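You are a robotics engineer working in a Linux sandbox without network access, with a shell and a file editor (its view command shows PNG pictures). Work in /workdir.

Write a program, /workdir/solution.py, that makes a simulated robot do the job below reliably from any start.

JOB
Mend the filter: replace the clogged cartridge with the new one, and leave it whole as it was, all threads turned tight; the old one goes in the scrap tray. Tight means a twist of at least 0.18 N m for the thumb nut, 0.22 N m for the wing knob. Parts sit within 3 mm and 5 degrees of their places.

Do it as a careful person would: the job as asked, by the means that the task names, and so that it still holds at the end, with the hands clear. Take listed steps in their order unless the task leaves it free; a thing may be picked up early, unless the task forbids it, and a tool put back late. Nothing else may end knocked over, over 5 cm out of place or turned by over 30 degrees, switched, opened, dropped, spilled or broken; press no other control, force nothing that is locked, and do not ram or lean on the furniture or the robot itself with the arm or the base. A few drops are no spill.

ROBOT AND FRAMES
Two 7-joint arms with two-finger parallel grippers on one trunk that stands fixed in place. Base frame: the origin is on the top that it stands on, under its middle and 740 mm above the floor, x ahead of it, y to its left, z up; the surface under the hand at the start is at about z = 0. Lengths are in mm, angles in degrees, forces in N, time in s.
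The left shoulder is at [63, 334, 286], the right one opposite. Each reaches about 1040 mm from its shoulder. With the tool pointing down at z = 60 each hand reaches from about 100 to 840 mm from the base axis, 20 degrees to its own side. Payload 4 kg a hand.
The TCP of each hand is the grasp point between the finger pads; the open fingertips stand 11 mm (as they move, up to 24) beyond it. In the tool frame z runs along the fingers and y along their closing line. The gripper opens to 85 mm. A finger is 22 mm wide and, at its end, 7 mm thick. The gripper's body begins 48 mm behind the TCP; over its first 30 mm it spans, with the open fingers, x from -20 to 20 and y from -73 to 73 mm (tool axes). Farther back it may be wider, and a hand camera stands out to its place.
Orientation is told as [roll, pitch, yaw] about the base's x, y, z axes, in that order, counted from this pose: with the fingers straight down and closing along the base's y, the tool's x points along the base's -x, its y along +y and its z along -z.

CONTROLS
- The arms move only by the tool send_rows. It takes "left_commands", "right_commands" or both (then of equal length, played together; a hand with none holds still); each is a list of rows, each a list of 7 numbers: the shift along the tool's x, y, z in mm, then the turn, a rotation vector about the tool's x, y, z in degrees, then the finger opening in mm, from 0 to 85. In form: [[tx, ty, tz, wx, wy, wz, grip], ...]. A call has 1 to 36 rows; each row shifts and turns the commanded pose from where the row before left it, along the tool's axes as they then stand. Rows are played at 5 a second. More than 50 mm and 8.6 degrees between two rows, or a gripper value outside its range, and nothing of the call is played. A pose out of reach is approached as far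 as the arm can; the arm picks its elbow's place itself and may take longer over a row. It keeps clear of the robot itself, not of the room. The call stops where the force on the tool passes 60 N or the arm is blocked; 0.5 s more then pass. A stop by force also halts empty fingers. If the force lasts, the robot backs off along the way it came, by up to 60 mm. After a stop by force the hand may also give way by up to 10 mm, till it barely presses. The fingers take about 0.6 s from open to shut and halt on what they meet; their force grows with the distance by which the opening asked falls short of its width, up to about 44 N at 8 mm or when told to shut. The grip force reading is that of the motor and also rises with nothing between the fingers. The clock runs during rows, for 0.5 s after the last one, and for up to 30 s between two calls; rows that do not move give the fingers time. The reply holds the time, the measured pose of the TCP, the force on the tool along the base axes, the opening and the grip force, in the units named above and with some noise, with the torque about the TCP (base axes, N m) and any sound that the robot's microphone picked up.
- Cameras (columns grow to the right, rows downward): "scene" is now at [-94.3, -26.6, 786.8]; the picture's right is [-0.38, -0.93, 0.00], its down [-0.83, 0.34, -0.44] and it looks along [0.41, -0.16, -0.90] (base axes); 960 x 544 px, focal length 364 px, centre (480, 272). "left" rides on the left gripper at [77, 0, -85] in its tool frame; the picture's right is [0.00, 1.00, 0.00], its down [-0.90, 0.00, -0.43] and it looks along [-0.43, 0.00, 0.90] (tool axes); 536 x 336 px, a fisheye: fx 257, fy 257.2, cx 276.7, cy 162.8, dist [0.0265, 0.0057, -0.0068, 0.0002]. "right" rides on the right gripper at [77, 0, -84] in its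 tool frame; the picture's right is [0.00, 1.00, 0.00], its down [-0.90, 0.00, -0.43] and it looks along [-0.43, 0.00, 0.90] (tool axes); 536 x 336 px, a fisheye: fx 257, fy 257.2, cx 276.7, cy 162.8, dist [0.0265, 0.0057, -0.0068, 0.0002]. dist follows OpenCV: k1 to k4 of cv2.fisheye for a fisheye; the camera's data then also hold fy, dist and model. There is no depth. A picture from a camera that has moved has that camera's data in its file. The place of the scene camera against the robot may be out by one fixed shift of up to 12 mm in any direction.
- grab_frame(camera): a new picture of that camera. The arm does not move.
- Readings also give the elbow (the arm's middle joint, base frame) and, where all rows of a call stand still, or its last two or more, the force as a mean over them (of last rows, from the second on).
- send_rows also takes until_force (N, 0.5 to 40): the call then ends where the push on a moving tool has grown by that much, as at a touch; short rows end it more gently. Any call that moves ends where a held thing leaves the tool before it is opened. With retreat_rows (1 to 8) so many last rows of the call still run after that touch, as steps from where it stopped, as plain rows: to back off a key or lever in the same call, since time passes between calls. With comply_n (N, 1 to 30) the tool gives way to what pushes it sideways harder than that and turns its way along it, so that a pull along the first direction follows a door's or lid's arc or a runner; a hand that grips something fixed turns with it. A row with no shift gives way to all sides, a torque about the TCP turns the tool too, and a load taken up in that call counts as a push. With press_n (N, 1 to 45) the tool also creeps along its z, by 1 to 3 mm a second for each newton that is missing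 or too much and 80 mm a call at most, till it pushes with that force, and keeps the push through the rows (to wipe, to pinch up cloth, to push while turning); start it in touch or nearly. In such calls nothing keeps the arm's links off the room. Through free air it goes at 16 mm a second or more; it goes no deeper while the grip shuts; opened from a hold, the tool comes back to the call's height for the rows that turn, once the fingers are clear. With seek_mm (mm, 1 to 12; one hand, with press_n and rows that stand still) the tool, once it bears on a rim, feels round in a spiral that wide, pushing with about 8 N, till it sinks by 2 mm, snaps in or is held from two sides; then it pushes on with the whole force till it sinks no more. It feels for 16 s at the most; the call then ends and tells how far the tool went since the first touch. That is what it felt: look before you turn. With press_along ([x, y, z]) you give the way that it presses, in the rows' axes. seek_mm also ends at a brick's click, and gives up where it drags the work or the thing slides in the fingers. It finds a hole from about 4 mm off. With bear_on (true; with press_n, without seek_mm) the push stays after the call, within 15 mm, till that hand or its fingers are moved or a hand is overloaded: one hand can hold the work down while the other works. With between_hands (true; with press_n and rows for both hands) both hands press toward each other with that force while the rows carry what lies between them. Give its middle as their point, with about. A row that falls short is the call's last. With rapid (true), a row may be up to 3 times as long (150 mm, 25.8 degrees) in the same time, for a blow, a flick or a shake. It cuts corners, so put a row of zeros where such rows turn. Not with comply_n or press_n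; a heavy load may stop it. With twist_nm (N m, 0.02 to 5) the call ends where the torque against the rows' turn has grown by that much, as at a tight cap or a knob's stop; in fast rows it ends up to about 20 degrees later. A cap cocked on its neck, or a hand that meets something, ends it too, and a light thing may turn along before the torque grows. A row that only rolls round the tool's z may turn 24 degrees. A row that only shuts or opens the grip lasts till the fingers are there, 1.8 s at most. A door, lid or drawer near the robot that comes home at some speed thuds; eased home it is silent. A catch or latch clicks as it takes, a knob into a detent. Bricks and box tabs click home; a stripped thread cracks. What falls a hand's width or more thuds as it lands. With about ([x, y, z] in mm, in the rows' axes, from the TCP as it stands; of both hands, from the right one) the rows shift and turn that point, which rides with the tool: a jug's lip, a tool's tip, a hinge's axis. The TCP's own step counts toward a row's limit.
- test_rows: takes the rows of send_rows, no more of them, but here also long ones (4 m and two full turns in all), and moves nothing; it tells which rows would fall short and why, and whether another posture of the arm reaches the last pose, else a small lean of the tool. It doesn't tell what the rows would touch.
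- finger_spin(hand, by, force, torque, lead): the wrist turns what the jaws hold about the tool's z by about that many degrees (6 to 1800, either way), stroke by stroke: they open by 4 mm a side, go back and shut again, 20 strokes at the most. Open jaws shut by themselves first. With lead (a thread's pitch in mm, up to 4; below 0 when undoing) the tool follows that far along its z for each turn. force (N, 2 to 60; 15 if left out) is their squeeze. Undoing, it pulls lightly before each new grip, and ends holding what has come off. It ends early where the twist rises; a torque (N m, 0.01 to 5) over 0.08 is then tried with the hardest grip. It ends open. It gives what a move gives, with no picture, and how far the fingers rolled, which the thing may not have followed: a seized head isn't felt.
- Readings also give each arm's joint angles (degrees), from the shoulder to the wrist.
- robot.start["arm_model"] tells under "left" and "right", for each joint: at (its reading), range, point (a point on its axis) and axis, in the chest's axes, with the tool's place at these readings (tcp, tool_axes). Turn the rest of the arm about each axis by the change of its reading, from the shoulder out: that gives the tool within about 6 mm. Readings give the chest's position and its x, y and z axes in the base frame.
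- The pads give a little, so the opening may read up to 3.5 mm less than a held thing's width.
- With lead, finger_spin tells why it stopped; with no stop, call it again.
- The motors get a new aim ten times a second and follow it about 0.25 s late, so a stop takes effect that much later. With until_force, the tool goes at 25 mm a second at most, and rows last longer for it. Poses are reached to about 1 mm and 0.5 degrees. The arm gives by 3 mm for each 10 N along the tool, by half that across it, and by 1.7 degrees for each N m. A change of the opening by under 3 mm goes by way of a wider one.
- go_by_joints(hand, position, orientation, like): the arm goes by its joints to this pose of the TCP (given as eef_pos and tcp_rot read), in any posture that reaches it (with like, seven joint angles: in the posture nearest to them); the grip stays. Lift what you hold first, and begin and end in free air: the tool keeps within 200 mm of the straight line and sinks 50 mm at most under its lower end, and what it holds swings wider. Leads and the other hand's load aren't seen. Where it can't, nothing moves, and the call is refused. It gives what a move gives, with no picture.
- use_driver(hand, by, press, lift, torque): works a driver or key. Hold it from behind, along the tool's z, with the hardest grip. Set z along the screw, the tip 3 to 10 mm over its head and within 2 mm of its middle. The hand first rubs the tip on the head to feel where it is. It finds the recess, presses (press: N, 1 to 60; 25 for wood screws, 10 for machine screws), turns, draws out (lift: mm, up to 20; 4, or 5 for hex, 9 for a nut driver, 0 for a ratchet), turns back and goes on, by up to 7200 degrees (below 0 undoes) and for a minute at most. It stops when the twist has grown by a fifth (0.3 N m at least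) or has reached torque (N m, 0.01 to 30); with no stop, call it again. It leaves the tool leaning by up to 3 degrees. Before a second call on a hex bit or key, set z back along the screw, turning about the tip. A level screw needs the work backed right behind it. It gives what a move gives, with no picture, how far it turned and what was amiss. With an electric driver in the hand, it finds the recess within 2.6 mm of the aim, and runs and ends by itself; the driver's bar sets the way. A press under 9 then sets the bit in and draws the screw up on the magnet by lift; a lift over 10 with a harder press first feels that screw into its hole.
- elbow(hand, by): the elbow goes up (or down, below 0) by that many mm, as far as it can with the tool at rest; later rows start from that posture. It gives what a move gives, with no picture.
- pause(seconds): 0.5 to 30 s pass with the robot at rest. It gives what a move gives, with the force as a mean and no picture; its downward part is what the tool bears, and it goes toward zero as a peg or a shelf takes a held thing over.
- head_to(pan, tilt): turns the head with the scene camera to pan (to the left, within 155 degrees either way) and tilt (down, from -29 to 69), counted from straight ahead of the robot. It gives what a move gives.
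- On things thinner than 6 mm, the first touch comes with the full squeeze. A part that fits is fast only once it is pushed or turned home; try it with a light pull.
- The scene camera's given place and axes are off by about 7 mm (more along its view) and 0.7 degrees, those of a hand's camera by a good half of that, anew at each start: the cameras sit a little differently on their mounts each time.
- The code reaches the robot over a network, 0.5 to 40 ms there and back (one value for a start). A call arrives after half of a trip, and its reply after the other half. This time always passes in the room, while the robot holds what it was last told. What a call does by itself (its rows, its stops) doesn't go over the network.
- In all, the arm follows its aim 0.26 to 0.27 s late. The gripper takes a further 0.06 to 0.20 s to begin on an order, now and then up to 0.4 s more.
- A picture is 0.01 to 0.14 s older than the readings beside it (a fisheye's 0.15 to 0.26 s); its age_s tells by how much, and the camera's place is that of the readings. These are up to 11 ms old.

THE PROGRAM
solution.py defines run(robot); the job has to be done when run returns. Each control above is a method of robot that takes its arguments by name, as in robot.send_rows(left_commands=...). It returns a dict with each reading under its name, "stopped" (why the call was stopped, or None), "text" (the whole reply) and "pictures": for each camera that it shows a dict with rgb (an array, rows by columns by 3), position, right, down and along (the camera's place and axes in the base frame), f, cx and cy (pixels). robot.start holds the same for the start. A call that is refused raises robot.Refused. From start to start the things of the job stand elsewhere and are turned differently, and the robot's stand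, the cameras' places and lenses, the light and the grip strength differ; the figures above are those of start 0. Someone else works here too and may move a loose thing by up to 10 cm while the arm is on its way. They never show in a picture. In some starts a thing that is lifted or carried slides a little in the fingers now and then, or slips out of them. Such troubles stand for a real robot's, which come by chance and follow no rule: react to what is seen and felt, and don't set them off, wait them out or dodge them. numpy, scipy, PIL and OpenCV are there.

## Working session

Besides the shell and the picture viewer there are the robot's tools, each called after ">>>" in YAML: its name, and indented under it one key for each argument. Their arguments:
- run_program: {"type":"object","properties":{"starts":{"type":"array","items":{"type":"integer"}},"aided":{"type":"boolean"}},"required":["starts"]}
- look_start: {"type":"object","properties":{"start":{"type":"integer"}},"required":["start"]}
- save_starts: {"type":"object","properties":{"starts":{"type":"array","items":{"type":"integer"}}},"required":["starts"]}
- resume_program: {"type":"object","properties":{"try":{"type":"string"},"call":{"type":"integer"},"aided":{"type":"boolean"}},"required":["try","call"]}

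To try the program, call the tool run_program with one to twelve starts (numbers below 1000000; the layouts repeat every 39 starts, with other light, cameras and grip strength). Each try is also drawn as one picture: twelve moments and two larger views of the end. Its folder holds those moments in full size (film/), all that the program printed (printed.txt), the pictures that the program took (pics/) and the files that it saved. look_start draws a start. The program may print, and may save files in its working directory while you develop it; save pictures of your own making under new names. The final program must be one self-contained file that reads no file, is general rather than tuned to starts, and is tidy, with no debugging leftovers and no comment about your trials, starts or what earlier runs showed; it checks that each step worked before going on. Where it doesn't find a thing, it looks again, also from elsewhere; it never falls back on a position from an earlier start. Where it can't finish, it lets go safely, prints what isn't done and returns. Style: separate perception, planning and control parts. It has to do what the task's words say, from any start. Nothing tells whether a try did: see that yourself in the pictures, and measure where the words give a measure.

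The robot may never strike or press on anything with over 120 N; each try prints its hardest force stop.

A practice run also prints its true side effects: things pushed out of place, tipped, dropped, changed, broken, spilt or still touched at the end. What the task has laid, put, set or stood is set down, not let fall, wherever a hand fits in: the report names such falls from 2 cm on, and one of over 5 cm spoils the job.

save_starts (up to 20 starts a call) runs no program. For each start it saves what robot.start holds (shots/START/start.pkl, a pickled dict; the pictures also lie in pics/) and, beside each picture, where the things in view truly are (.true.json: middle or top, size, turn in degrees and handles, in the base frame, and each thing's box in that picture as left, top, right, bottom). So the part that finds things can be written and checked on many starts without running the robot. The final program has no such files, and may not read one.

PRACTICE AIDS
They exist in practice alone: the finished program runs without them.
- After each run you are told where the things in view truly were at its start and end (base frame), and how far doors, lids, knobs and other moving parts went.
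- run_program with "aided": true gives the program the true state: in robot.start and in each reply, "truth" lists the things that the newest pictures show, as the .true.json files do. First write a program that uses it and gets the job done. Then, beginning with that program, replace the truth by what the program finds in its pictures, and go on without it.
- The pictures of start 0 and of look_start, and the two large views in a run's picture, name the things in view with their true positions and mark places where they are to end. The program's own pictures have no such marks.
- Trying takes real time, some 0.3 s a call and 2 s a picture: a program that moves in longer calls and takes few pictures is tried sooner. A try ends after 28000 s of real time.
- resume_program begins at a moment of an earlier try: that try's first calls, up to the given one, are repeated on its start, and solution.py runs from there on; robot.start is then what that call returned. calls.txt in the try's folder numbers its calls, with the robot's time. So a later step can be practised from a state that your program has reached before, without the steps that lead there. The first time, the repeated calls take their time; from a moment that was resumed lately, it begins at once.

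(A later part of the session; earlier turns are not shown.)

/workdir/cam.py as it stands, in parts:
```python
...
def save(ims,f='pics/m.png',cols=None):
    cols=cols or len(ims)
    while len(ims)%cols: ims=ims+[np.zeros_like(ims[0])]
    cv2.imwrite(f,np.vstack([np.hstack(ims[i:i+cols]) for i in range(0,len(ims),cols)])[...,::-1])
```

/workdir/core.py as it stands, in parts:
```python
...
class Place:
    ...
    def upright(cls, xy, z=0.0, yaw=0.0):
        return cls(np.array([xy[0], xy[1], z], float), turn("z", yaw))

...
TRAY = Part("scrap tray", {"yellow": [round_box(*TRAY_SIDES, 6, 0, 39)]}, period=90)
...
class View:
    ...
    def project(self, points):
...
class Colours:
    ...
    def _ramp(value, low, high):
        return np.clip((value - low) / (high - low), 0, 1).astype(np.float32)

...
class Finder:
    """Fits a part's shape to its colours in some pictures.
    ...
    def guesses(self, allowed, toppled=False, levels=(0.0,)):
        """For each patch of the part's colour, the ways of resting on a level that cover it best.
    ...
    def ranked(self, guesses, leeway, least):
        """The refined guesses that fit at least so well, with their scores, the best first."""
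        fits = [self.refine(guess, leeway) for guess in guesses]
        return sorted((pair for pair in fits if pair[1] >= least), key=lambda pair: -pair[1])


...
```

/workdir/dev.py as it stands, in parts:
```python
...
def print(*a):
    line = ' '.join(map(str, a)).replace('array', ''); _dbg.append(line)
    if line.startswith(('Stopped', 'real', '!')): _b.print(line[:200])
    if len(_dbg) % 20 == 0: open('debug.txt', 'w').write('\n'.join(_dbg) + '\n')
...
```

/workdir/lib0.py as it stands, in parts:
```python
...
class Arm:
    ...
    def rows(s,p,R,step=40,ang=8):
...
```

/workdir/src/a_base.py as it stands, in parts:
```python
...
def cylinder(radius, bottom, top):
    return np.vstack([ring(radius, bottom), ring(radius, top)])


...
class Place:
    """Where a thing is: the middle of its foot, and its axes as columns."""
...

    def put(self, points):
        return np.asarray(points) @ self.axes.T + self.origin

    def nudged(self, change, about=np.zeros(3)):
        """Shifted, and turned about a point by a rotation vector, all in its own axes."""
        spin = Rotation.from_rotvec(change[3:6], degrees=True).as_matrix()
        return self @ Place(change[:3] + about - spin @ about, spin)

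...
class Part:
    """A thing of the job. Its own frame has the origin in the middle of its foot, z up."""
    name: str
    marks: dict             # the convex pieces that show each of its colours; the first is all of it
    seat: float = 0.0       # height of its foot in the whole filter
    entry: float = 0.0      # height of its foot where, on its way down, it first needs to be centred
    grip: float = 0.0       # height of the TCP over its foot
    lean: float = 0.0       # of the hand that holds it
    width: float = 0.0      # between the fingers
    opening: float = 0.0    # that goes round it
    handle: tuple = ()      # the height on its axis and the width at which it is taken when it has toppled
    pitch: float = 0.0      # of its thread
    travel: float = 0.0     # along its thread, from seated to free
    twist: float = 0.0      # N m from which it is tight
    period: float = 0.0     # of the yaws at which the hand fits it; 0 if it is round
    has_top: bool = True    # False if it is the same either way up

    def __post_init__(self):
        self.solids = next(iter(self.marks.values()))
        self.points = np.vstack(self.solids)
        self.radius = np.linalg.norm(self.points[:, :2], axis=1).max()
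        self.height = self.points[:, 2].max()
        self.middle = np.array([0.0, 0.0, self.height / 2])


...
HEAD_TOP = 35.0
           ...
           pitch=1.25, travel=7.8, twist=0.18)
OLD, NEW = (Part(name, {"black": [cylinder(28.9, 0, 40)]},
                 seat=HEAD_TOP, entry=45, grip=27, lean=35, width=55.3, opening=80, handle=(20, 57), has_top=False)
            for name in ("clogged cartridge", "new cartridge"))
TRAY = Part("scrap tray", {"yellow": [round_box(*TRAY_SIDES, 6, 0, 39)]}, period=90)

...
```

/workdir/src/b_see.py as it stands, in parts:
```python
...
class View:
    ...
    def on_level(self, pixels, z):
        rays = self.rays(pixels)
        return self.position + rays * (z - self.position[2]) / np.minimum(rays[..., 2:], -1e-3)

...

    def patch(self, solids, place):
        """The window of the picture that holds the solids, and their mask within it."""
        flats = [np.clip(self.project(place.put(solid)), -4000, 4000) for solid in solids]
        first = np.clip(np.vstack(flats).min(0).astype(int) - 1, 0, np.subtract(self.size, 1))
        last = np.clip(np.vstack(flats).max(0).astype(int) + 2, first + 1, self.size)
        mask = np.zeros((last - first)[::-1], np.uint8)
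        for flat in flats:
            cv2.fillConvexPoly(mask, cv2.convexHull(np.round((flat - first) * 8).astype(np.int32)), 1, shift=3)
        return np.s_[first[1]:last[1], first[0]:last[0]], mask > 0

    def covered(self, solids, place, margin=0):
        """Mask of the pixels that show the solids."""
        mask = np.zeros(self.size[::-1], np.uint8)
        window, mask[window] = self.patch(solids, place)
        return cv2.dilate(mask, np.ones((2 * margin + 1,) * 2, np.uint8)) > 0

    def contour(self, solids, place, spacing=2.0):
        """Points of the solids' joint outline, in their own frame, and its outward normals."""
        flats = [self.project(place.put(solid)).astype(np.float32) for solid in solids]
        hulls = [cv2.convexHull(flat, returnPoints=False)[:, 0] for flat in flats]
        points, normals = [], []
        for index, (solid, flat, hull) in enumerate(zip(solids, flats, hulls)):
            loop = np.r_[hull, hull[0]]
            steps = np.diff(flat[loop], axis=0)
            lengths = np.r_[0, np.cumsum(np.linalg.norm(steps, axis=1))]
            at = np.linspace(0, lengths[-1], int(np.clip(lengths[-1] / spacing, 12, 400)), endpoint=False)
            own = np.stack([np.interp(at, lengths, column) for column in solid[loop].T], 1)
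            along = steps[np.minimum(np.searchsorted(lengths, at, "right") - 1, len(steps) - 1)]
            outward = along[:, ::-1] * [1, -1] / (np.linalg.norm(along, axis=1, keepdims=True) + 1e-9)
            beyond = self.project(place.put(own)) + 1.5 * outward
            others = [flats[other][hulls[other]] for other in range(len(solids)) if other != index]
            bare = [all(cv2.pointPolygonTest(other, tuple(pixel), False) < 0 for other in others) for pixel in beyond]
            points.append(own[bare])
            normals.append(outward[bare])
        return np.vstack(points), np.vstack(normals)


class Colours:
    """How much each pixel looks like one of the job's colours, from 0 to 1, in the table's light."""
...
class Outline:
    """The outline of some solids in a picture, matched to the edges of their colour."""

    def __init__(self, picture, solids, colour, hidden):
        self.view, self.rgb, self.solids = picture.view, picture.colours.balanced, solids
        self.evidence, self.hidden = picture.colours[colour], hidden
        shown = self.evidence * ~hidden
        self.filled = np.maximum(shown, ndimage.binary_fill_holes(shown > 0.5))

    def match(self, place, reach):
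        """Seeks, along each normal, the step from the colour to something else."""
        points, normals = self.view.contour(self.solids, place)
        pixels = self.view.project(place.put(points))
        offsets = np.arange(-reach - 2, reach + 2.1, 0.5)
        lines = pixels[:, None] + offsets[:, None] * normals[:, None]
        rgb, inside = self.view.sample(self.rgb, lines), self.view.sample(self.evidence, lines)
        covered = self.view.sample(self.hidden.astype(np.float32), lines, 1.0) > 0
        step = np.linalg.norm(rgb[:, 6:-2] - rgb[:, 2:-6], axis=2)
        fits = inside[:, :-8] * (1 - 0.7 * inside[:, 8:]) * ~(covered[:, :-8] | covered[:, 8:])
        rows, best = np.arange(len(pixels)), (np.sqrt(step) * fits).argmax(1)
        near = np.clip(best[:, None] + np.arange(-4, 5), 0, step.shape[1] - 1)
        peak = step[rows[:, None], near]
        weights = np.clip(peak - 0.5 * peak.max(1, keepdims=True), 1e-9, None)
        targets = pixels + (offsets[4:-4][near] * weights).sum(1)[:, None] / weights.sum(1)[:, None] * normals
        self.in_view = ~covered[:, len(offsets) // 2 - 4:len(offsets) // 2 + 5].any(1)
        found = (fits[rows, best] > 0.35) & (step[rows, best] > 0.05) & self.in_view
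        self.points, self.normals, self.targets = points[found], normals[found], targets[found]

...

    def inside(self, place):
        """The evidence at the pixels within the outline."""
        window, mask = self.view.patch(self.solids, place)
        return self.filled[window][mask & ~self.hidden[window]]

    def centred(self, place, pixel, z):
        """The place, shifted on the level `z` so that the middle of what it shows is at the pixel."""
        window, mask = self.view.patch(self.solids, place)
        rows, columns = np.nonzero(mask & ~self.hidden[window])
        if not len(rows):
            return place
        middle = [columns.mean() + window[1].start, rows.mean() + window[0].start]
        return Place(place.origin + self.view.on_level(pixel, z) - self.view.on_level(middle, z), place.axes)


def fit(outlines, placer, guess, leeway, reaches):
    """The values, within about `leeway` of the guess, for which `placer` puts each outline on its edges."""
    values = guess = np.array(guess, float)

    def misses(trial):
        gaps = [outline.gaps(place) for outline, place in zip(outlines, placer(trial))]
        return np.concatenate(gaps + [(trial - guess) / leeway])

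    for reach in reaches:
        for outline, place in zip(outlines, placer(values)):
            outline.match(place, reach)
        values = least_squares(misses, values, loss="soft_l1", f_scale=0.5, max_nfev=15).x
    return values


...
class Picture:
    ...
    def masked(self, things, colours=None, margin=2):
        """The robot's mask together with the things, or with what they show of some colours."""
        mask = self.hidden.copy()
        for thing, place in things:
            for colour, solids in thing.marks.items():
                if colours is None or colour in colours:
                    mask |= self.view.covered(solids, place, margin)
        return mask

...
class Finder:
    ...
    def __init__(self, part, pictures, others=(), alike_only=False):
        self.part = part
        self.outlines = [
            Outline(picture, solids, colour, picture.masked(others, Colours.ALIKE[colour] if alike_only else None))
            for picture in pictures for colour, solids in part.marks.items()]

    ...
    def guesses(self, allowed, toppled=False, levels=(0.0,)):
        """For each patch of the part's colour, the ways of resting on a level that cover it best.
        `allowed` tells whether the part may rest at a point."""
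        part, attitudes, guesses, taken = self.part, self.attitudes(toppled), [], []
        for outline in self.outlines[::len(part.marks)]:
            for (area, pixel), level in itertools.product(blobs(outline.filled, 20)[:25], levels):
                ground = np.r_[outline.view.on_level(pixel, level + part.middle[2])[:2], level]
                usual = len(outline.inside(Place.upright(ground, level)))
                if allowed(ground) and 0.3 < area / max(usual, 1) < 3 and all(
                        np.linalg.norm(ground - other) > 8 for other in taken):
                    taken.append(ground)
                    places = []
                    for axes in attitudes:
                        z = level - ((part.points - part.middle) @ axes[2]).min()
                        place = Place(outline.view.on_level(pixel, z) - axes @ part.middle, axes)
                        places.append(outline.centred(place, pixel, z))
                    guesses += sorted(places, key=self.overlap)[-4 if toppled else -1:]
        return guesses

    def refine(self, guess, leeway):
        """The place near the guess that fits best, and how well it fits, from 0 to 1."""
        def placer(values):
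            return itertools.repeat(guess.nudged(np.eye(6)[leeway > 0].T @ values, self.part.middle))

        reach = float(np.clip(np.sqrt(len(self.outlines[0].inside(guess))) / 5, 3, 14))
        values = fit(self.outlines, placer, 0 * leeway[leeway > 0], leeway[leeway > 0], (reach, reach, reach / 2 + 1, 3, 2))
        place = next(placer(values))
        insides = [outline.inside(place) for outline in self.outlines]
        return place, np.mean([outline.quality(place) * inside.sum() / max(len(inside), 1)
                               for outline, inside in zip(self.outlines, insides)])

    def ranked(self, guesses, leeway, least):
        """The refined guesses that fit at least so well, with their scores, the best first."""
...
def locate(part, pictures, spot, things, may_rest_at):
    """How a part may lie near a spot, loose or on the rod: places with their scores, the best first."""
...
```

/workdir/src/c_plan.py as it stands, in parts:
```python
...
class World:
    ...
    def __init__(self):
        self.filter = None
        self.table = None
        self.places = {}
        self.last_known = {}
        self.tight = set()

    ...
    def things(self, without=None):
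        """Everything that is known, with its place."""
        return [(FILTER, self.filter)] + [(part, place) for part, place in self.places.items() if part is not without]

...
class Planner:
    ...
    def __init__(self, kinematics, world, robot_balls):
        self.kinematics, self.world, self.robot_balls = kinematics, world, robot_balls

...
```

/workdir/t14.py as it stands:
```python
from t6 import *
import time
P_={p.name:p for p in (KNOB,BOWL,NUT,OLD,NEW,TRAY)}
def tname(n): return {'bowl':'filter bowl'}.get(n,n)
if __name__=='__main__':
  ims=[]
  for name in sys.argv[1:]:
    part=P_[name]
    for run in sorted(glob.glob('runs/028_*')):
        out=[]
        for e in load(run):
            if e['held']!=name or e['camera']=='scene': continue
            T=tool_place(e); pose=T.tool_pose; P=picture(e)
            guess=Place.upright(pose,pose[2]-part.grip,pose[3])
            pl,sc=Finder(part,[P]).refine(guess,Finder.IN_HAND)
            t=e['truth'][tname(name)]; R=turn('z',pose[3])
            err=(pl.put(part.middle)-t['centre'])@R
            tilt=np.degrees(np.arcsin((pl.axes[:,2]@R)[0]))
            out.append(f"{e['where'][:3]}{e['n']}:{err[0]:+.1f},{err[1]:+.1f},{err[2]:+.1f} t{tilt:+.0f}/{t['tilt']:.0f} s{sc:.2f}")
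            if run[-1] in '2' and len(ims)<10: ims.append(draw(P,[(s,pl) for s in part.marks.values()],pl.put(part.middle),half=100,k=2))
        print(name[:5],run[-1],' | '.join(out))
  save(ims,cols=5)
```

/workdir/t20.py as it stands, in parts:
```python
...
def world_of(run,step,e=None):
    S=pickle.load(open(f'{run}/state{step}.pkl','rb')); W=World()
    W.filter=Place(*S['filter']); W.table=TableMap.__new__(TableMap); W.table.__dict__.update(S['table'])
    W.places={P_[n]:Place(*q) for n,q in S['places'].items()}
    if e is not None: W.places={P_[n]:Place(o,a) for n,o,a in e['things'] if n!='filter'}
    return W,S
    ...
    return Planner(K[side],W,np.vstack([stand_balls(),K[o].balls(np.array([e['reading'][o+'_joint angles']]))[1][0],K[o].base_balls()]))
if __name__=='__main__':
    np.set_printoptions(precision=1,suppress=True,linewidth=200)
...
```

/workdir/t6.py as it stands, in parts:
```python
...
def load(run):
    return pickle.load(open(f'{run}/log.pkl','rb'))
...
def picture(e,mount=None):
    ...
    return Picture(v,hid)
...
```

```bash
cd /workdir && cat > t21.py <<'EOF'
from t20 import *
def pleated(P):
    C=P.colours; black=C['black']*~P.hidden
    slope=ndimage.gaussian_gradient_magnitude(np.log(C.light+.05),0.8)
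    rough=C._ramp(cv2.GaussianBlur(slope,(0,0),1.2),0.015,0.03)
    r=P.view.focal[0]*50/P.view.position[2]
    d=ndimage.distance_transform_edt(black<.5)<r
    between=ndimage.distance_transform_edt(d)>r
    return np.maximum(black,between*np.maximum(rough,C._ramp(C.light,0.85,0.75))),rough
ims=[]
for r,a,b,w in (('030_start18',205,222,'inspect'),('030_start25',280,300,'inspect'),('030_start3',222,250,'glances'),('030_start18',222,250,'glances')):
    for e in load('runs/'+r):
        if a<=e['n']<=b and w in e['where']:
            P=picture(e); c=e['truth']['new cartridge']['centre']; u=P.view.project(c)
            if not(10<u[0]<526 and 10<u[1]<300): continue
            ev,rough=pleated(P)
            crop=lambda im: cv2.resize(cv2.getRectSubPix(np.ascontiguousarray(im).astype(np.uint8),(110,110),tuple(map(float,u))),None,fx=1.5,fy=1.5,interpolation=cv2.INTER_NEAREST)
            g=lambda x: np.dstack([255*x]*3)
            ims.append(np.vstack([crop(P.view.rgb),crop(g(ev)),crop(g(rough))]))
save(ims[:18],cols=9)
EOF
OMP_NUM_THREADS=1 python3 t21.py
```

```text
(no output)
```

View /workdir/pics/m.png

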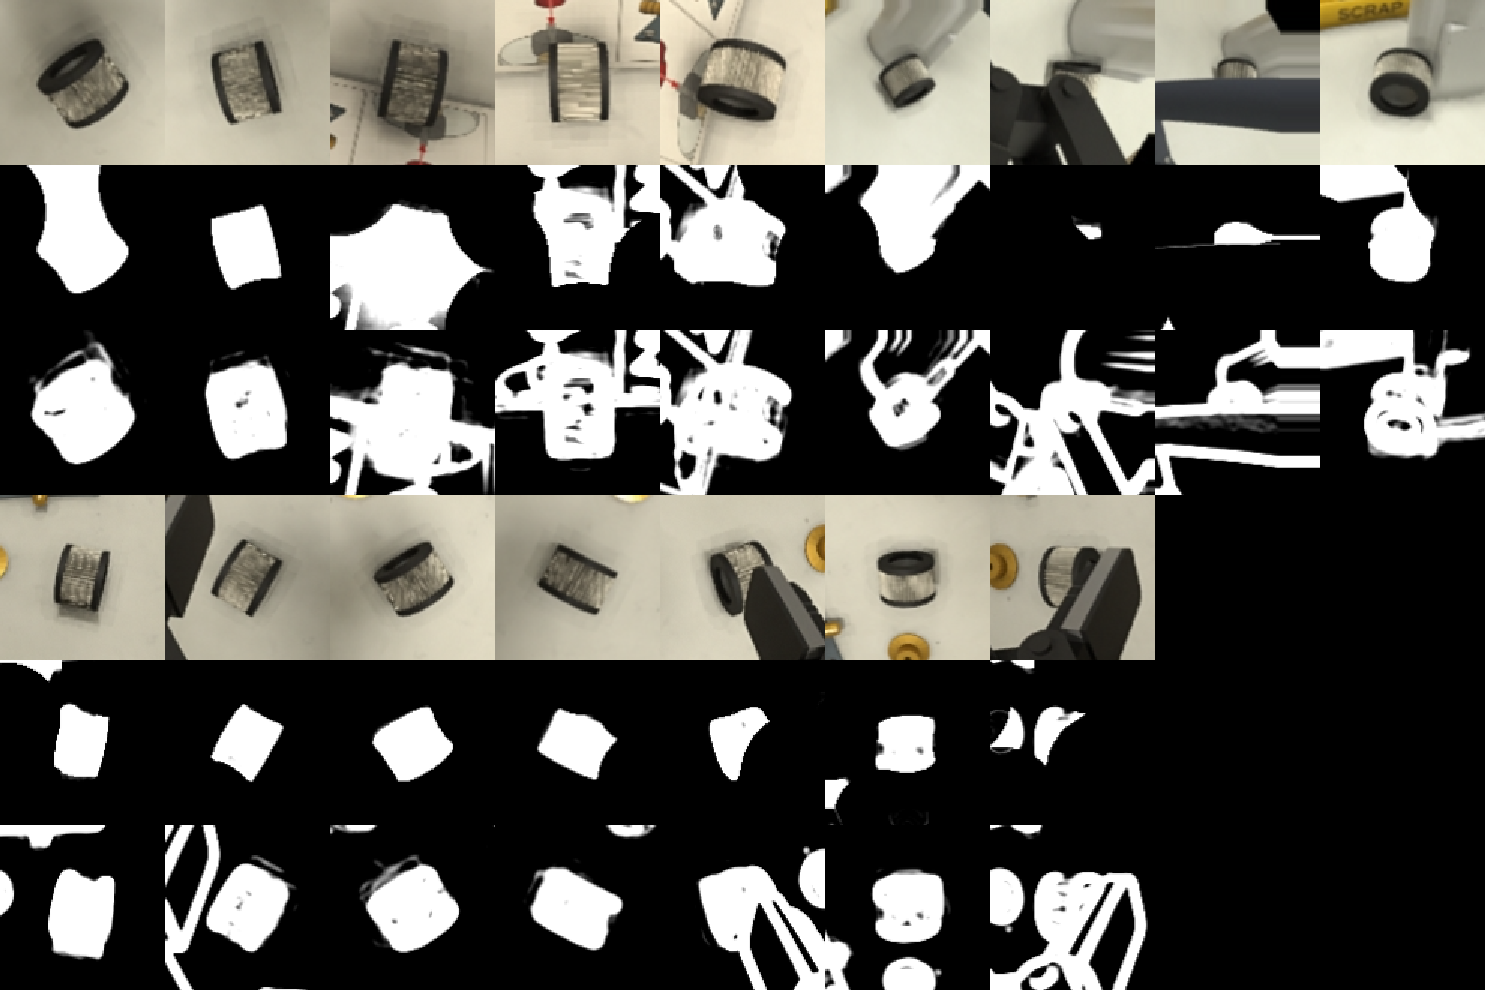

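```bash
cd /workdir && python3 - <<'EOF'
s=open('t21.py').read()
a=s.index('    r=P.view.focal'); b=s.index('ims=[]')
s=s[:a]+"""    solid=ndimage.grey_erosion(ndimage.grey_closing(np.maximum(rough,black),5),7)
    return np.maximum(black,solid*C._ramp(np.maximum(C.redness,C.yellowness),0.25,0.15)),C._ramp(cv2.GaussianBlur(slope,(0,0),1.2),0.0,0.1)
"""+s[b:]
s=s.replace('0.015,0.03)','0.02,0.035)')
open('t21.py','w').write(s)
EOF
OMP_NUM_THREADS=1 python3 t21.py
```

```text
(no output)
```

View /workdir/pics/m.png

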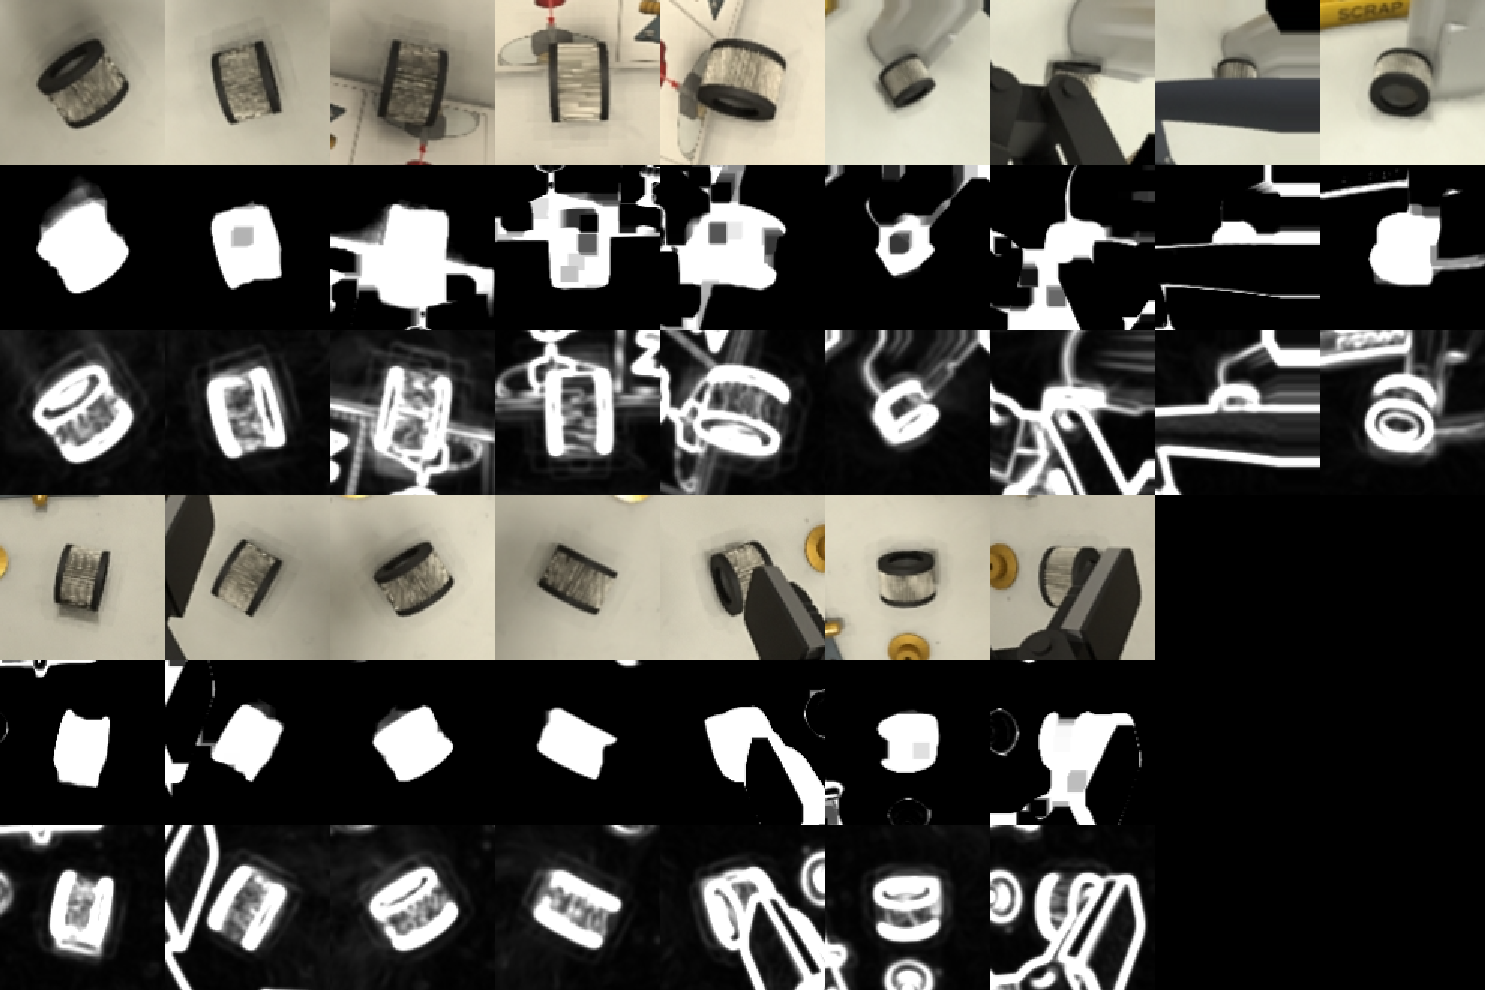

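```bash
cd /workdir && cp -r src src_v2 && cat > ed.py <<'EOF'
def sub(f,a,b,n=1):
    f={'a':'src/a_base.py','b':'src/b_see.py','c':'src/c_plan.py','d':'src/d_control.py'}.get(f,f)
    s=open(f).read(); assert s.count(a)==n,(f,a,s.count(a)); open(f,'w').write(s.replace(a,b))
def between(f,a,b,new):
    f={'a':'src/a_base.py','b':'src/b_see.py','c':'src/c_plan.py','d':'src/d_control.py'}.get(f,f)
    s=open(f).read(); assert s.count(a)==1,(a,s.count(a)); i=s.index(a); j=s.index(b,i+len(a)); open(f,'w').write(s[:i]+new+s[j:])
EOF
python3 - <<'EOF'
from ed import *
sub('a',"""    marks: dict             # the convex pieces that show each of its colours; the first is all of it
""","""    marks: dict             # the convex pieces that show each of its colours
    veils: tuple = ()       # pieces of no telling colour; with those of the first colour, they are all of it
""")
sub('a',"self.solids = next(iter(self.marks.values()))","self.solids = [*next(iter(self.marks.values())), *self.veils]")
between('a',"OLD, NEW = (Part","TRAY = Part",'''CARTRIDGE = dict(seat=HEAD_TOP, entry=45, grip=27, lean=35, width=55.3, opening=80, handle=(20, 57), has_top=False)
OLD = Part("clogged cartridge", {"black": [cylinder(28.9, 0, 40)]}, **CARTRIDGE)
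NEW = Part("new cartridge", {"black": [cylinder(28.9, 0, 5), cylinder(28.9, 35, 40)]},
           veils=(cylinder(27.5, 5, 35),), **CARTRIDGE)
''')
sub('a',"""    def put(self, points):""","""    def lowest(self, points):
        return self.put(points)[:, 2].min()

    def put(self, points):""")
between('b',"    def patch(self","    def covered",'''    def _outlines(self, solids, place):
        """The solids' points in the picture, and the solids' indices from far to near."""
        points = [place.put(solid) for solid in solids]
        order = np.argsort([-np.linalg.norm(solid.mean(0) - self.position) for solid in points])
        return [np.clip(self.project(solid), -4000, 4000).astype(np.float32) for solid in points], list(order)

    def patch(self, solids, place, veils=()):
        """The window of the picture that holds the solids, and their mask within it, less what the veils hide."""
        flats, order = self._outlines([*solids, *veils], place)
        first = np.clip(np.vstack(flats).min(0).astype(int) - 1, 0, np.subtract(self.size, 1))
        last = np.clip(np.vstack(flats).max(0).astype(int) + 2, first + 1, self.size)
        mask = np.zeros((last - first)[::-1], np.uint8)
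        for index in order:
            hull = cv2.convexHull(np.round((flats[index] - first) * 8).astype(np.int32))
            cv2.fillConvexPoly(mask, hull, int(index < len(solids)), shift=3)
        return np.s_[first[1]:last[1], first[0]:last[0]], mask > 0

''')
sub('b',"def contour(self, solids, place, spacing=2.0):","def contour(self, solids, place, veils=(), spacing=2.0):")
sub('b',"""        flats = [self.project(place.put(solid)).astype(np.float32) for solid in solids]
""","""        flats, order = self._outlines([*solids, *veils], place)
""")
sub('b',"""            others = [flats[other][hulls[other]] for other in range(len(solids)) if other != index]
""","""            others = [flats[other][hulls[other]] for other in order
                      if other in order[order.index(index) + 1:] or index != other < len(solids)]
""")
sub('b',"""    def __init__(self, picture, solids, colour, hidden):
        self.view, self.rgb, self.solids = picture.view, picture.colours.balanced, solids
""","""    def __init__(self, picture, solids, colour, hidden, veils=()):
        self.view, self.rgb, self.solids, self.veils = picture.view, picture.colours.balanced, solids, veils
""")
sub('b',"""        self.filled = np.maximum(shown, ndimage.binary_fill_holes(shown > 0.5))
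""","""        self.filled = np.maximum(shown, ndimage.binary_fill_holes(shown > 0.5))
        self.gain = np.pad((2 * self.filled - 1) * ~hidden, self.SHIFT).astype(np.float32)
""")
sub('b',"""matched to the edges of their colour.\"\"\"
""","""matched to the edges of their colour.\"\"\"

    SHIFT = 24      # pixels by which a first guess may be out
""")
sub('b',"self.view.contour(self.solids, place)","self.view.contour(self.solids, place, self.veils)")
between('b',"    def inside(self, place):","\n\ndef fit(",'''    def inside(self, place):
        """The evidence at the pixels within the outline."""
        window, mask = self.view.patch(self.solids, place, self.veils)
        return self.filled[window][mask & ~self.hidden[window]]

    def aligned(self, place, pixel, z):
        """The place, shifted on the level `z` near the pixel to where it covers the colour best."""
        (rows, columns), mask = self.view.patch(self.solids, place, self.veils)
        around = self.gain[rows.start:rows.stop + 2 * self.SHIFT, columns.start:columns.stop + 2 * self.SHIFT]
        gains = cv2.matchTemplate(around, mask.astype(np.float32), cv2.TM_CCORR)
        shifts = np.indices(gains.shape)[::-1].reshape(2, -1).T - self.SHIFT
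        shift = shifts[(gains.ravel() - (shifts ** 2).sum(1) / 20).argmax()]
        return Place(place.origin + self.view.on_level(pixel + shift, z) - self.view.on_level(pixel, z), place.axes)
''')
sub('b',"""            for colour, solids in thing.marks.items():
                if colours is None or colour in colours:
                    mask |= self.view.covered(solids, place, margin)
""","""            for colour, solids in thing.marks.items():
                if colours is None or colour in colours:
                    mask |= self.view.covered([*solids, *thing.veils], place, margin)
""")
sub('b',"""            Outline(picture, solids, colour, picture.masked(others, Colours.ALIKE[colour] if alike_only else None))
""","""            Outline(picture, solids, colour, picture.masked(others, Colours.ALIKE[colour] if alike_only else None),
                    part.veils)
""")
sub('b',"if allowed(ground) and 0.3 < area / max(usual, 1) < 3 and all(","if allowed(ground) and (0.08 if toppled and part.veils else 0.3) < area / max(usual, 1) < 3 and all(")
sub('b',"outline.centred(place, pixel, z)","outline.aligned(place, pixel, z)")
sub('b',"""        \"\"\"The place near the guess that fits best, and how well it fits, from 0 to 1.\"\"\"
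        def placer(values):
            return itertools.repeat(guess.nudged(np.eye(6)[leeway > 0].T @ values, self.part.middle))

        reach = float(np.clip(np.sqrt(len(self.outlines[0].inside(guess))) / 5, 3, 14))
""","""        \"\"\"The place near the guess that fits best, and how well it fits, from 0 to 1.
        A guess that lies on the table stays on it.\"\"\"
        def placer(values):
            place = guess.nudged(np.eye(6)[leeway > 0].T @ values, self.part.middle)
            lowest = place.lowest(self.part.points)
            place.origin[2] -= lowest if on_table else min(lowest, 0.0)
            return itertools.repeat(place)

        on_table = guess.lowest(self.part.points) < 1
        area = max(outline.view.patch(self.part.solids, guess)[1].sum() for outline in self.outlines)
        reach = float(np.clip(np.sqrt(area) / 5, 3, 14))
""")
EOF
python3 mk.py
cat > t22.py <<'EOF'
# offline: locate on logged inspect groups, glances, looks
from t20 import *
np.set_printoptions(precision=0,suppress=True,linewidth=200,legacy='1.25')
def W_of(run,e):
    return world_of(run,1,e)[0]
def groups(run):
    G=[]
    for e in load(run):
        if e['where'].startswith('inspect'):
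            if G and np.allclose(G[-1][-1]['spot'],e['spot']) and e['n']-G[-1][-1]['n']<8: G[-1].append(e)
            else: G.append([e])
    return G
if __name__=='__main__':
  names=sys.argv[1].split(',')
  for run in sum((sorted(glob.glob('runs/'+a+'*')) for a in sys.argv[2:]),[]):
    for g in groups(run):
        e=g[-1]
        if names!=['all'] and not any(n in e['part'] for n in names): continue
        part=P_[e['part']]; W=W_of(run,e); t=e['truth'].get(tname(part.name)); t0=time.time()
        if not t: continue
        fits=locate(part,[picture(x) for x in g],e['spot'],W.things(),W.may_rest_at)
        near=np.linalg.norm(np.array(t['centre'][:2])-e['spot'])
        out=[f"{np.linalg.norm(p.put(part.middle)-t['centre']):.0f}mm t{p.tilt:.0f} s{s:.2f}" for p,s in fits]
        print(run[5:],e['n'],part.name[:5],len(g),f"true {t['centre']} t{t['tilt']:.0f} off {near:.0f} |",' ; '.join(list(dict.fromkeys(out))[:3]),f'{time.time()-t0:.1f}s')
EOF
OMP_NUM_THREADS=1 python3 t22.py all 029 030
```

```text
029_start1 197 thumb 3 true [340.0, 144.0, 10.0] t0 off 24 | 2mm t2 s0.90 ; 2mm t2 s0.89 ; 166mm t63 s0.00 4.5s
029_start25 183 new c 1 true [727.0, -98.0, 20.0] t0 off 394 | 398mm t18 s0.59 ; 386mm t15 s0.48 ; 396mm t64 s0.40 1.3s
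029_start6 101 bowl 3 true [599.0, -85.0, 72.0] t0 off 1 | 1mm t0 s0.72 ; 1mm t0 s0.71 ; 1mm t0 s0.68 10.8s
029_start6 337 wing  3 true [612.0, -315.0, 12.0] t0 off 91 | 1mm t2 s0.77 ; 4mm t166 s0.44 2.2s
030_start15 142 clogg 3 true [272.0, 83.0, 27.0] t90 off 29 | 2mm t90 s0.86 ; 3mm t90 s0.86 1.9s
030_start15 221 new c 3 true [116.0, 150.0, 55.0] t0 off 7 | 1mm t0 s0.88 ; 52mm t38 s0.10 ; 52mm t140 s0.09 7.2s
030_start15 255 thumb 3 true [244.0, 126.0, 10.0] t0 off 165 | 186mm t60 s0.00 ; 156mm t2 s0.00 ; 156mm t0 s0.00 1.2s
030_start15 292 thumb 3 true [244.0, 126.0, 10.0] t0 off 132 | 93mm t76 s0.07 ; 135mm t107 s0.06 ; 134mm t96 s0.06 2.7s
030_start18 146 clogg 3 true [429.0, -126.0, 28.0] t90 off 21 | 1mm t90 s0.95 2.1s
030_start18 223 new c 3 true [411.0, -132.0, 27.0] t90 off 31 | 2mm t90 s0.89 6.9s
030_start18 261 new c 3 true [411.0, -132.0, 27.0] t90 off 195 | 258mm t89 s0.01 ; 258mm t90 s0.01 ; 259mm t79 s0.01 5.0s
030_start2 140 clogg 3 true [355.0, -88.0, 28.0] t90 off 8 | 1mm t90 s0.93 1.7s
030_start2 217 new c 3 true [366.0, -98.0, 28.0] t90 off 14 | 1mm t90 s0.78 ; 7mm t5 s0.33 ; 6mm t6 s0.32 2.2s
030_start2 282 thumb 3 true [158.0, -156.0, 10.0] t0 off 188 | 221mm t12 s0.01 ; 208mm t9 s0.01 ; 218mm t29 s0.00 1.6s
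030_start2 296 thumb 3 true [158.0, -156.0, 10.0] t0 off 351 | 351mm t3 s0.80 2.1s
030_start2 404 bowl 3 true [215.0, 0.0, 72.0] t0 off 2 | 1mm t0 s0.71 ; 1mm t0 s0.68 ; 1mm t0 s0.67 13.6s
030_start2 436 wing  3 true [-83.0, 63.0, 12.0] t180 off 294 | 328mm t0 s0.00 ; 331mm t0 s0.00 ; 325mm t0 s0.00 0.6s
030_start2 442 wing  1 true [-83.0, 63.0, 12.0] t180 off 3 | 11mm t84 s0.59 ; 13mm t116 s0.53 ; 9mm t56 s0.47 1.5s
030_start25 160 clogg 3 true [460.0, 29.0, 28.0] t90 off 10 | 1mm t90 s0.96 ; 1mm t17 s0.53 1.8s
030_start25 235 new c 3 true [578.0, 166.0, 28.0] t90 off 217 | 259mm t116 s0.10 ; 260mm t63 s0.09 ; 271mm t93 s0.08 8.2s
030_start25 255 new c 2 true [578.0, 166.0, 28.0] t90 off 595 |  0.4s
030_start25 269 new c 2 true [578.0, 166.0, 28.0] t90 off 581 | 604mm t124 s0.05 ; 604mm t55 s0.05 ; 615mm t90 s0.00 1.6s
030_start25 292 new c 3 true [578.0, 166.0, 28.0] t90 off 10 | 1mm t90 s0.80 ; 1mm t91 s0.78 ; 1mm t89 s0.78 7.4s
030_start3 150 clogg 3 true [359.0, 323.0, 28.0] t90 off 31 | 1mm t90 s0.95 2.0s
030_start3 225 new c 3 true [23.0, -262.0, 28.0] t90 off 283 | 263mm t83 s0.26 ; 265mm t85 s0.25 ; 265mm t95 s0.23 9.1s
030_start9 145 clogg 3 true [244.0, 0.0, 28.0] t90 off 189 | 267mm t92 s0.08 ; 277mm t91 s0.05 ; 277mm t89 s0.05 3.3s
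030_start9 158 clogg 3 true [244.0, 0.0, 28.0] t90 off 0 | 1mm t90 s0.91 ; 1mm t90 s0.90 ; 3mm t12 s0.44 3.5s
030_start9 213 new c 3 true [317.0, -205.0, 20.0] t0 off 57 | 1mm t0 s0.94 ; 1mm t0 s0.93 ; 140mm t112 s0.02 4.1s
030_start9 239 new c 3 true [100.0, -130.0, 22.0] t5 off 29 | 2mm t4 s0.94 ; 2mm t4 s0.93 ; 11mm t31 s0.50 8.7s
030_start9 307 thumb 3 true [56.0, -190.0, 10.0] t0 off 48 | 1mm t0 s0.87 ; 1mm t1 s0.87 ; 194mm t70 s0.01 3.6s
030_start9 379 bowl 2 true [309.0, -369.0, 46.0] t90 off 51 | 1mm t91 s0.78 ; 1mm t91 s0.77 ; 6mm t126 s0.40 2.6s
030_start9 448 wing  3 true [454.0, -283.0, 10.0] t90 off 276 | 309mm t0 s0.00 ; 312mm t0 s0.00 ; 306mm t0 s0.00 0.8s
030_start9 459 wing  2 true [454.0, -283.0, 10.0] t90 off 18 | 4mm t93 s0.78 ; 3mm t86 s0.75 ; 4mm t86 s0.71 2.4s
```

```bash
cd /workdir && sed -n '/test drop clogged/,/test drop wing/p' runs/030_start9/debug.txt | grep -v "risen\|  left \|state" | cut -c1-150 | sed -n 18,100p
```

```text
    [call 168 t=425.6] MOVED clogged cartridge: [235.0, -370.0, 25.0] -> [236.0, -368.0, 20.0] tilt 0 yaw -115.0 [ 242.4 -360.1   29.3]
  route to [ 236. -368.   27.   97.   35.] cost 66
  hand: clogged cartridge [(([ 234.9, -367.7]), 0.98), (([ 234.9, -367.7]), 0.98)]
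  hand: clogged cartridge [(([ 234.7, -367.8]), 0.99), (([ 234.7, -367.8]), 0.99)]
    [call 183 t=447.8] in hand clogged cartridge: off [-1.9  0.3  4.4] tilt 0 tcp z 67.5 gap 56.5
  route to [ 212.  305.  251. -293.   35.] cost 161
  find: scrap tray [(([129.5, 119.5]), 0.98), (([129.5, 119.5]), 0.98)]
  route to [129. 119.  31.  -0.  35.] cost 3279
  route to [322. 118. 251.  -0.  35.] cost 70
  find: scrap tray [(([128.9, 119.1]), 0.95), (([128.9, 119.1]), 0.95)]
fit the new cartridge (474 s)
  route to [ 314. -146.   27.  225.   35.] cost 334
  hand: new cartridge [(([ 307.7, -149. ]), 0.89), (([ 307.7, -149. ]), 0.88)]
    [call 201 t=486.6] MOVED new cartridge: [309.0, -149.0, 20.0] -> [317.0, -205.0, 20.0] tilt 0 yaw -88.0 [ 307.3 -148.7   68.2]
  hand: new cartridge [(([ 295.9, -147.5]), 0.0)]
  route to [ 349. -173.  206. -210.    0.] cost 203
  route to [ 342. -115.  206. -135.    0.] cost 115
  route to [ 295. -195.  206. -285.    0.] cost 22
  inspect: new cartridge [(([ 316., -205.,   20.]), 0, 0.92), (([ 316., -205.,   20.]), 5, 0.79), (([ 316., -205.,   27.]), 93, 0.42), (([ 316., -205.
  route to [ 316. -205.   27.   45.   35.] cost 106
    [call 223 t=525.8] in hand new cartridge: off [ 0.2 -0.3 -0.9] tilt 0 tcp z 56.8 gap 55.0
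  route to [ 127. -138.  190.   45.   35.] cost 40
! test drop new cartridge near from [ 127. -138.  190.   45.   35.]
    [call 226 send_rows] stopped=None heard=thud []
    [call 226 t=533.0] MOVED new cartridge: [128.0, -138.0, 184.0] -> [100.0, -130.0, 22.0] tilt 5 yaw -134.0 [ 127.3 -138.9  190.4]
  test drop
  route to [ 151. -181.  206.  120.    0.] cost 20
  route to [ 174. -127.  206. -165.    0.] cost 40
  route to [  81. -151.  206. -345.    0.] cost 40
  inspect: new cartridge [(([  98., -130.,   22.]), 4, 0.94), (([  98., -130.,   22.]), 4, 0.94), (([  98., -130.,   22.]), 3, 0.93), (([  98., -130.,
  route to [  98. -130.   29.  -15.   15.] cost 327
  route to [ 334. -200.   27.  120.   18.] cost 24
  route to [ 334. -200.   27. -300.   35.] cost 47
  hand: new cartridge [(([ 331.5, -197.7]), 0.95), (([ 331.5, -197.7]), 0.95)]
  hand: new cartridge [(([ 331.7, -197.7]), 0.98), (([ 331.7, -197.7]), 0.97)]
  route to [ 184. -200.   62.   45.   35.] cost 45
  new cartridge stops 1.1 over its place
turn the thumb nut tight (626 s)
  route to [283.  73.  29. 180.   0.] cost 27
  hand: thumb nut [(([281.7,  72.8]), 0.92), (([281.7,  72.8]), 0.92)]
  hand: thumb nut [(([281.5,  72.9]), 0.91), (([281.5,  72.9]), 0.9)]
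    [call 291 t=643.9] in hand thumb nut: off [ 1.4  0.4 -0.5] tilt 0 tcp z 68.7 gap 24.0
  route to [  93. -219.  190. -150.    0.] cost 611
! test drop thumb nut near from [  93. -219.  190. -150.    0.]
    [call 293 send_rows] stopped=None heard=thud []
    [call 293 t=649.3] MOVED thumb nut: [95.0, -219.0, 171.0] -> [56.0, -190.0, 10.0] tilt 0 yaw -164.0 [  94.1 -219.8  190.3]
  test drop
  route to [ 128. -186.  206. -135.    0.] cost 542
  route to [ 102. -190.  210. -285.   25.] cost 318
  route to [  70. -178.  206.  -60.    0.] cost 269
  inspect: thumb nut [(([  55., -191.,   10.]), 1, 0.88), (([  55., -191.,   10.]), 1, 0.87), (([  55., -191.,   10.]), 1, 0.87), (([  55., -191.,   1
  route to [  56. -191.   29.  -45.    0.] cost 107
    [call 316 t=691.8] in hand thumb nut: off [-1.1 -0.2 -0.1] tilt 0 tcp z 59.5 gap 23.7
  route to [ 184. -200.  112.  -60.    0.] cost 173
  thumb nut stops -0.2 over its place
  tight True 0.43 after 4 gap 23.5 [ 0.1  0.1 -0.1]
fit the bowl (800 s)
  route to [ 391.  -27.   99. -244.    0.] cost 9
  hand: bowl [(([389.6, -26.8]), 0.92), (([389.6, -26.8]), 0.91)]
  hand: bowl [(([389.7, -27. ]), 0.87), (([389.7, -27. ]), 0.86)]
    [call 367 t=818.8] in hand filter bowl: off [0.9 0.1 0.1] tilt 0 tcp z 139.0 gap 31.9
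  route to [ 330. -322.   84. -289.   80.] cost 473
! test drop bowl topple from [ 330. -322.   84.   71.   80.]
    [call 369 t=831.7] MOVED filter bowl: [313.0, -374.0, 75.0] -> [309.0, -369.0, 46.0] tilt 90 yaw -9.0 [ 330.8 -322.2   84.3]
  test drop
  route to [ 331. -291.  210.   86.   25.] cost 462
  route to [ 300. -312.  210.  161.   25.] cost 524
  route to [ 281. -319.  206. -364.    0.] cost 1267
  inspect: bowl [(([ 308., -369.,   43.]), 89, 0.87), (([ 308., -369.,   43.]), 89, 0.86), (([ 308., -369.,   43.]), 90, 0.84), (([ 305., -388.,   38.
  route to [ 316. -318.   55. -279.   35.] cost 245
    [call 390 t=872.9] in hand filter bowl: off [ 0.4 -0.9 -2.1] tilt 91 tcp z 85.1 gap 32.4
  route to [329.  51. 112.  96. -30.] cost 403
    [call 394 t=883.6] MOVED filter bowl: [330.0, 37.0, 59.0] -> [347.0, -2.0, 44.0] tilt 0 yaw 79.0 [329.   50.4 109.4]
  route to [ 330.   40.   99. -249.    0.] cost 8
  hand: bowl [(([346.3,  -1.8]), 0.94), (([346.3,  -1.8]), 0.94)]
  route to [ 346.   -2.   99. -249.    0.] cost 4
  hand: bowl [(([346.4,  -1.6]), 0.93), (([346.4,  -1.7]), 0.93)]
  hand: bowl [(([346.3,  -1.7]), 0.9), (([346.3,  -1.7]), 0.89)]
    [call 412 t=905.7] in hand filter bowl: off [1.1 0.3 0.8] tilt 0 tcp z 139.6 gap 32.7
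  route to [ 184. -201.  127. -249.    0.] cost 6
  bowl stops -0.1 over its place
turn the wing knob tight (919 s)
  route to [ 242.  -40.   27. -255.    0.] cost 5
```

```bash
cd /workdir && cat > t23.py <<'EOF'
# offline: normal looks and scene finds
from t22 import *
import collections
R=collections.defaultdict(list)
for run in sum((sorted(glob.glob('runs/'+a+'*')) for a in sys.argv[1:]),[]):
    L=load(run)
    for e in L:
        if e['where'].startswith('look') and e.get('things'):
            part=P_[e['part']]; W=W_of(run,e); t=e['truth'][tname(part.name)]
            th=Place.upright(W.places[part].xy,0,W.places[part].yaw)
            F=Finder(part,[picture(e)],W.things(part)); g=F.guesses(lambda p:np.linalg.norm(p-th.origin)<150)
            fits=F.ranked([th,*g],Finder.ON_TABLE,0); alone=F.ranked(g,Finder.ON_TABLE,0)
            R[part.name].append(f"{np.linalg.norm(fits[0][0].xy-t['centre'][:2]):.1f}/{fits[0][1]:.2f}"+('' if alone and alone[0][1]>fits[0][1]-.05 else '*'))
        if e['where'].startswith('glances/find') and e.get('things'):
            W=W_of(run,e); 
            for part in (TRAY,NEW):
              t=e['truth'][tname(part.name)]
              F=Finder(part,[picture(e)],W.things(part)); fits=F.ranked(F.guesses(W.may_rest_at),Finder.ON_TABLE,0)
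              R['g '+part.name].append(' '.join(f"{np.linalg.norm(p.xy-t['centre'][:2]):.0f}/{s:.2f}" for p,s in fits[:2])+';')
for k,v in R.items(): print(k,*v[:60])
EOF
OMP_NUM_THREADS=1 python3 t23.py 029 030
```

```text
g scrap tray 1/0.97; 1/0.96; 2/0.70; 1/0.94; 2/0.95; 1/0.96; 1/0.96; 1/0.96; 1/0.94; 1/0.97; 1/0.94; 2/0.95; 1/0.96; 1/0.97; 1/0.96; 2/0.97; ; 0/0.96; 0/0.94; 2/0.93; 2/0.97; 1/0.98; 1/0.95;
g new cartridge 1/0.90 153/0.30; 1/0.89 107/0.06; 668/0.04 33/0.02; 34/0.14; 1/0.93 373/0.29; 1/0.94 358/0.20; 142/0.36 32/0.14; 1/0.97; 2/0.90; ; 1/0.89 510/0.14; 1/0.90; 1/0.92 219/0.36; 591/0.00 526/0.00; 179/0.39 42/0.28; 1/0.90; 1/0.91; 18/0.24; 1/0.93 306/0.18; 1/0.84 223/0.27; 1/0.94; 1/0.84 658/0.11; 0/0.87;
new cartridge 0.9/0.99 0.6/0.99 0.5/0.98 0.3/0.85 380.6/0.30 0.9/0.99 0.9/0.98 0.5/0.99 0.3/0.99 0.3/0.94 0.6/0.97 0.5/0.99 0.4/1.00 1.4/0.98 1.1/0.90 1.1/0.97 1.0/0.98 1.0/0.95 1.2/0.85 0.5/0.97 0.4/0.99 1.3/0.88 1.1/0.90 0.6/0.95 0.4/0.97
thumb nut 0.4/0.93 0.4/0.94 1.2/0.96 1.1/0.97 0.7/0.94 0.7/0.96 0.7/0.95 0.9/0.96 0.8/0.95 0.6/0.96 0.7/0.95 0.5/0.96 0.3/0.95 0.2/0.96 0.1/0.95 0.4/0.96 0.4/0.95 0.2/0.96 1.0/0.95 1.0/0.95 1.0/0.95 0.8/0.96 0.9/0.95 1.2/0.96 1.3/0.95 1.0/0.96 0.9/0.95 1.0/0.95 0.9/0.95 0.9/0.97 0.6/0.94 0.3/0.96 0.6/0.94 0.6/0.96 0.5/0.91 0.6/0.92 215.8/0.93 215.9/0.92 1.4/0.92 1.6/0.90
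bowl 0.6/0.87 0.6/0.87 0.5/0.90 0.3/0.91 0.5/0.92 0.4/0.89 0.5/0.92 0.5/0.91 0.6/0.88 0.5/0.85 1.4/0.91 1.3/0.87 0.8/0.94 0.7/0.92 0.7/0.90
wing knob 0.5/0.79 0.0/0.86 0.9/0.69 0.8/0.82 0.2/0.69 0.3/0.83 0.9/0.79 0.5/0.85 1.2/0.68 0.9/0.76 0.8/0.74 1.0/0.81
clogged cartridge 0.6/0.96 0.9/0.97 0.1/0.99 0.2/0.99 10.4/0.95 10.2/0.97 0.5/0.97 0.6/0.99 1.3/0.97 1.2/0.99 1.2/0.99 1.3/0.99
```

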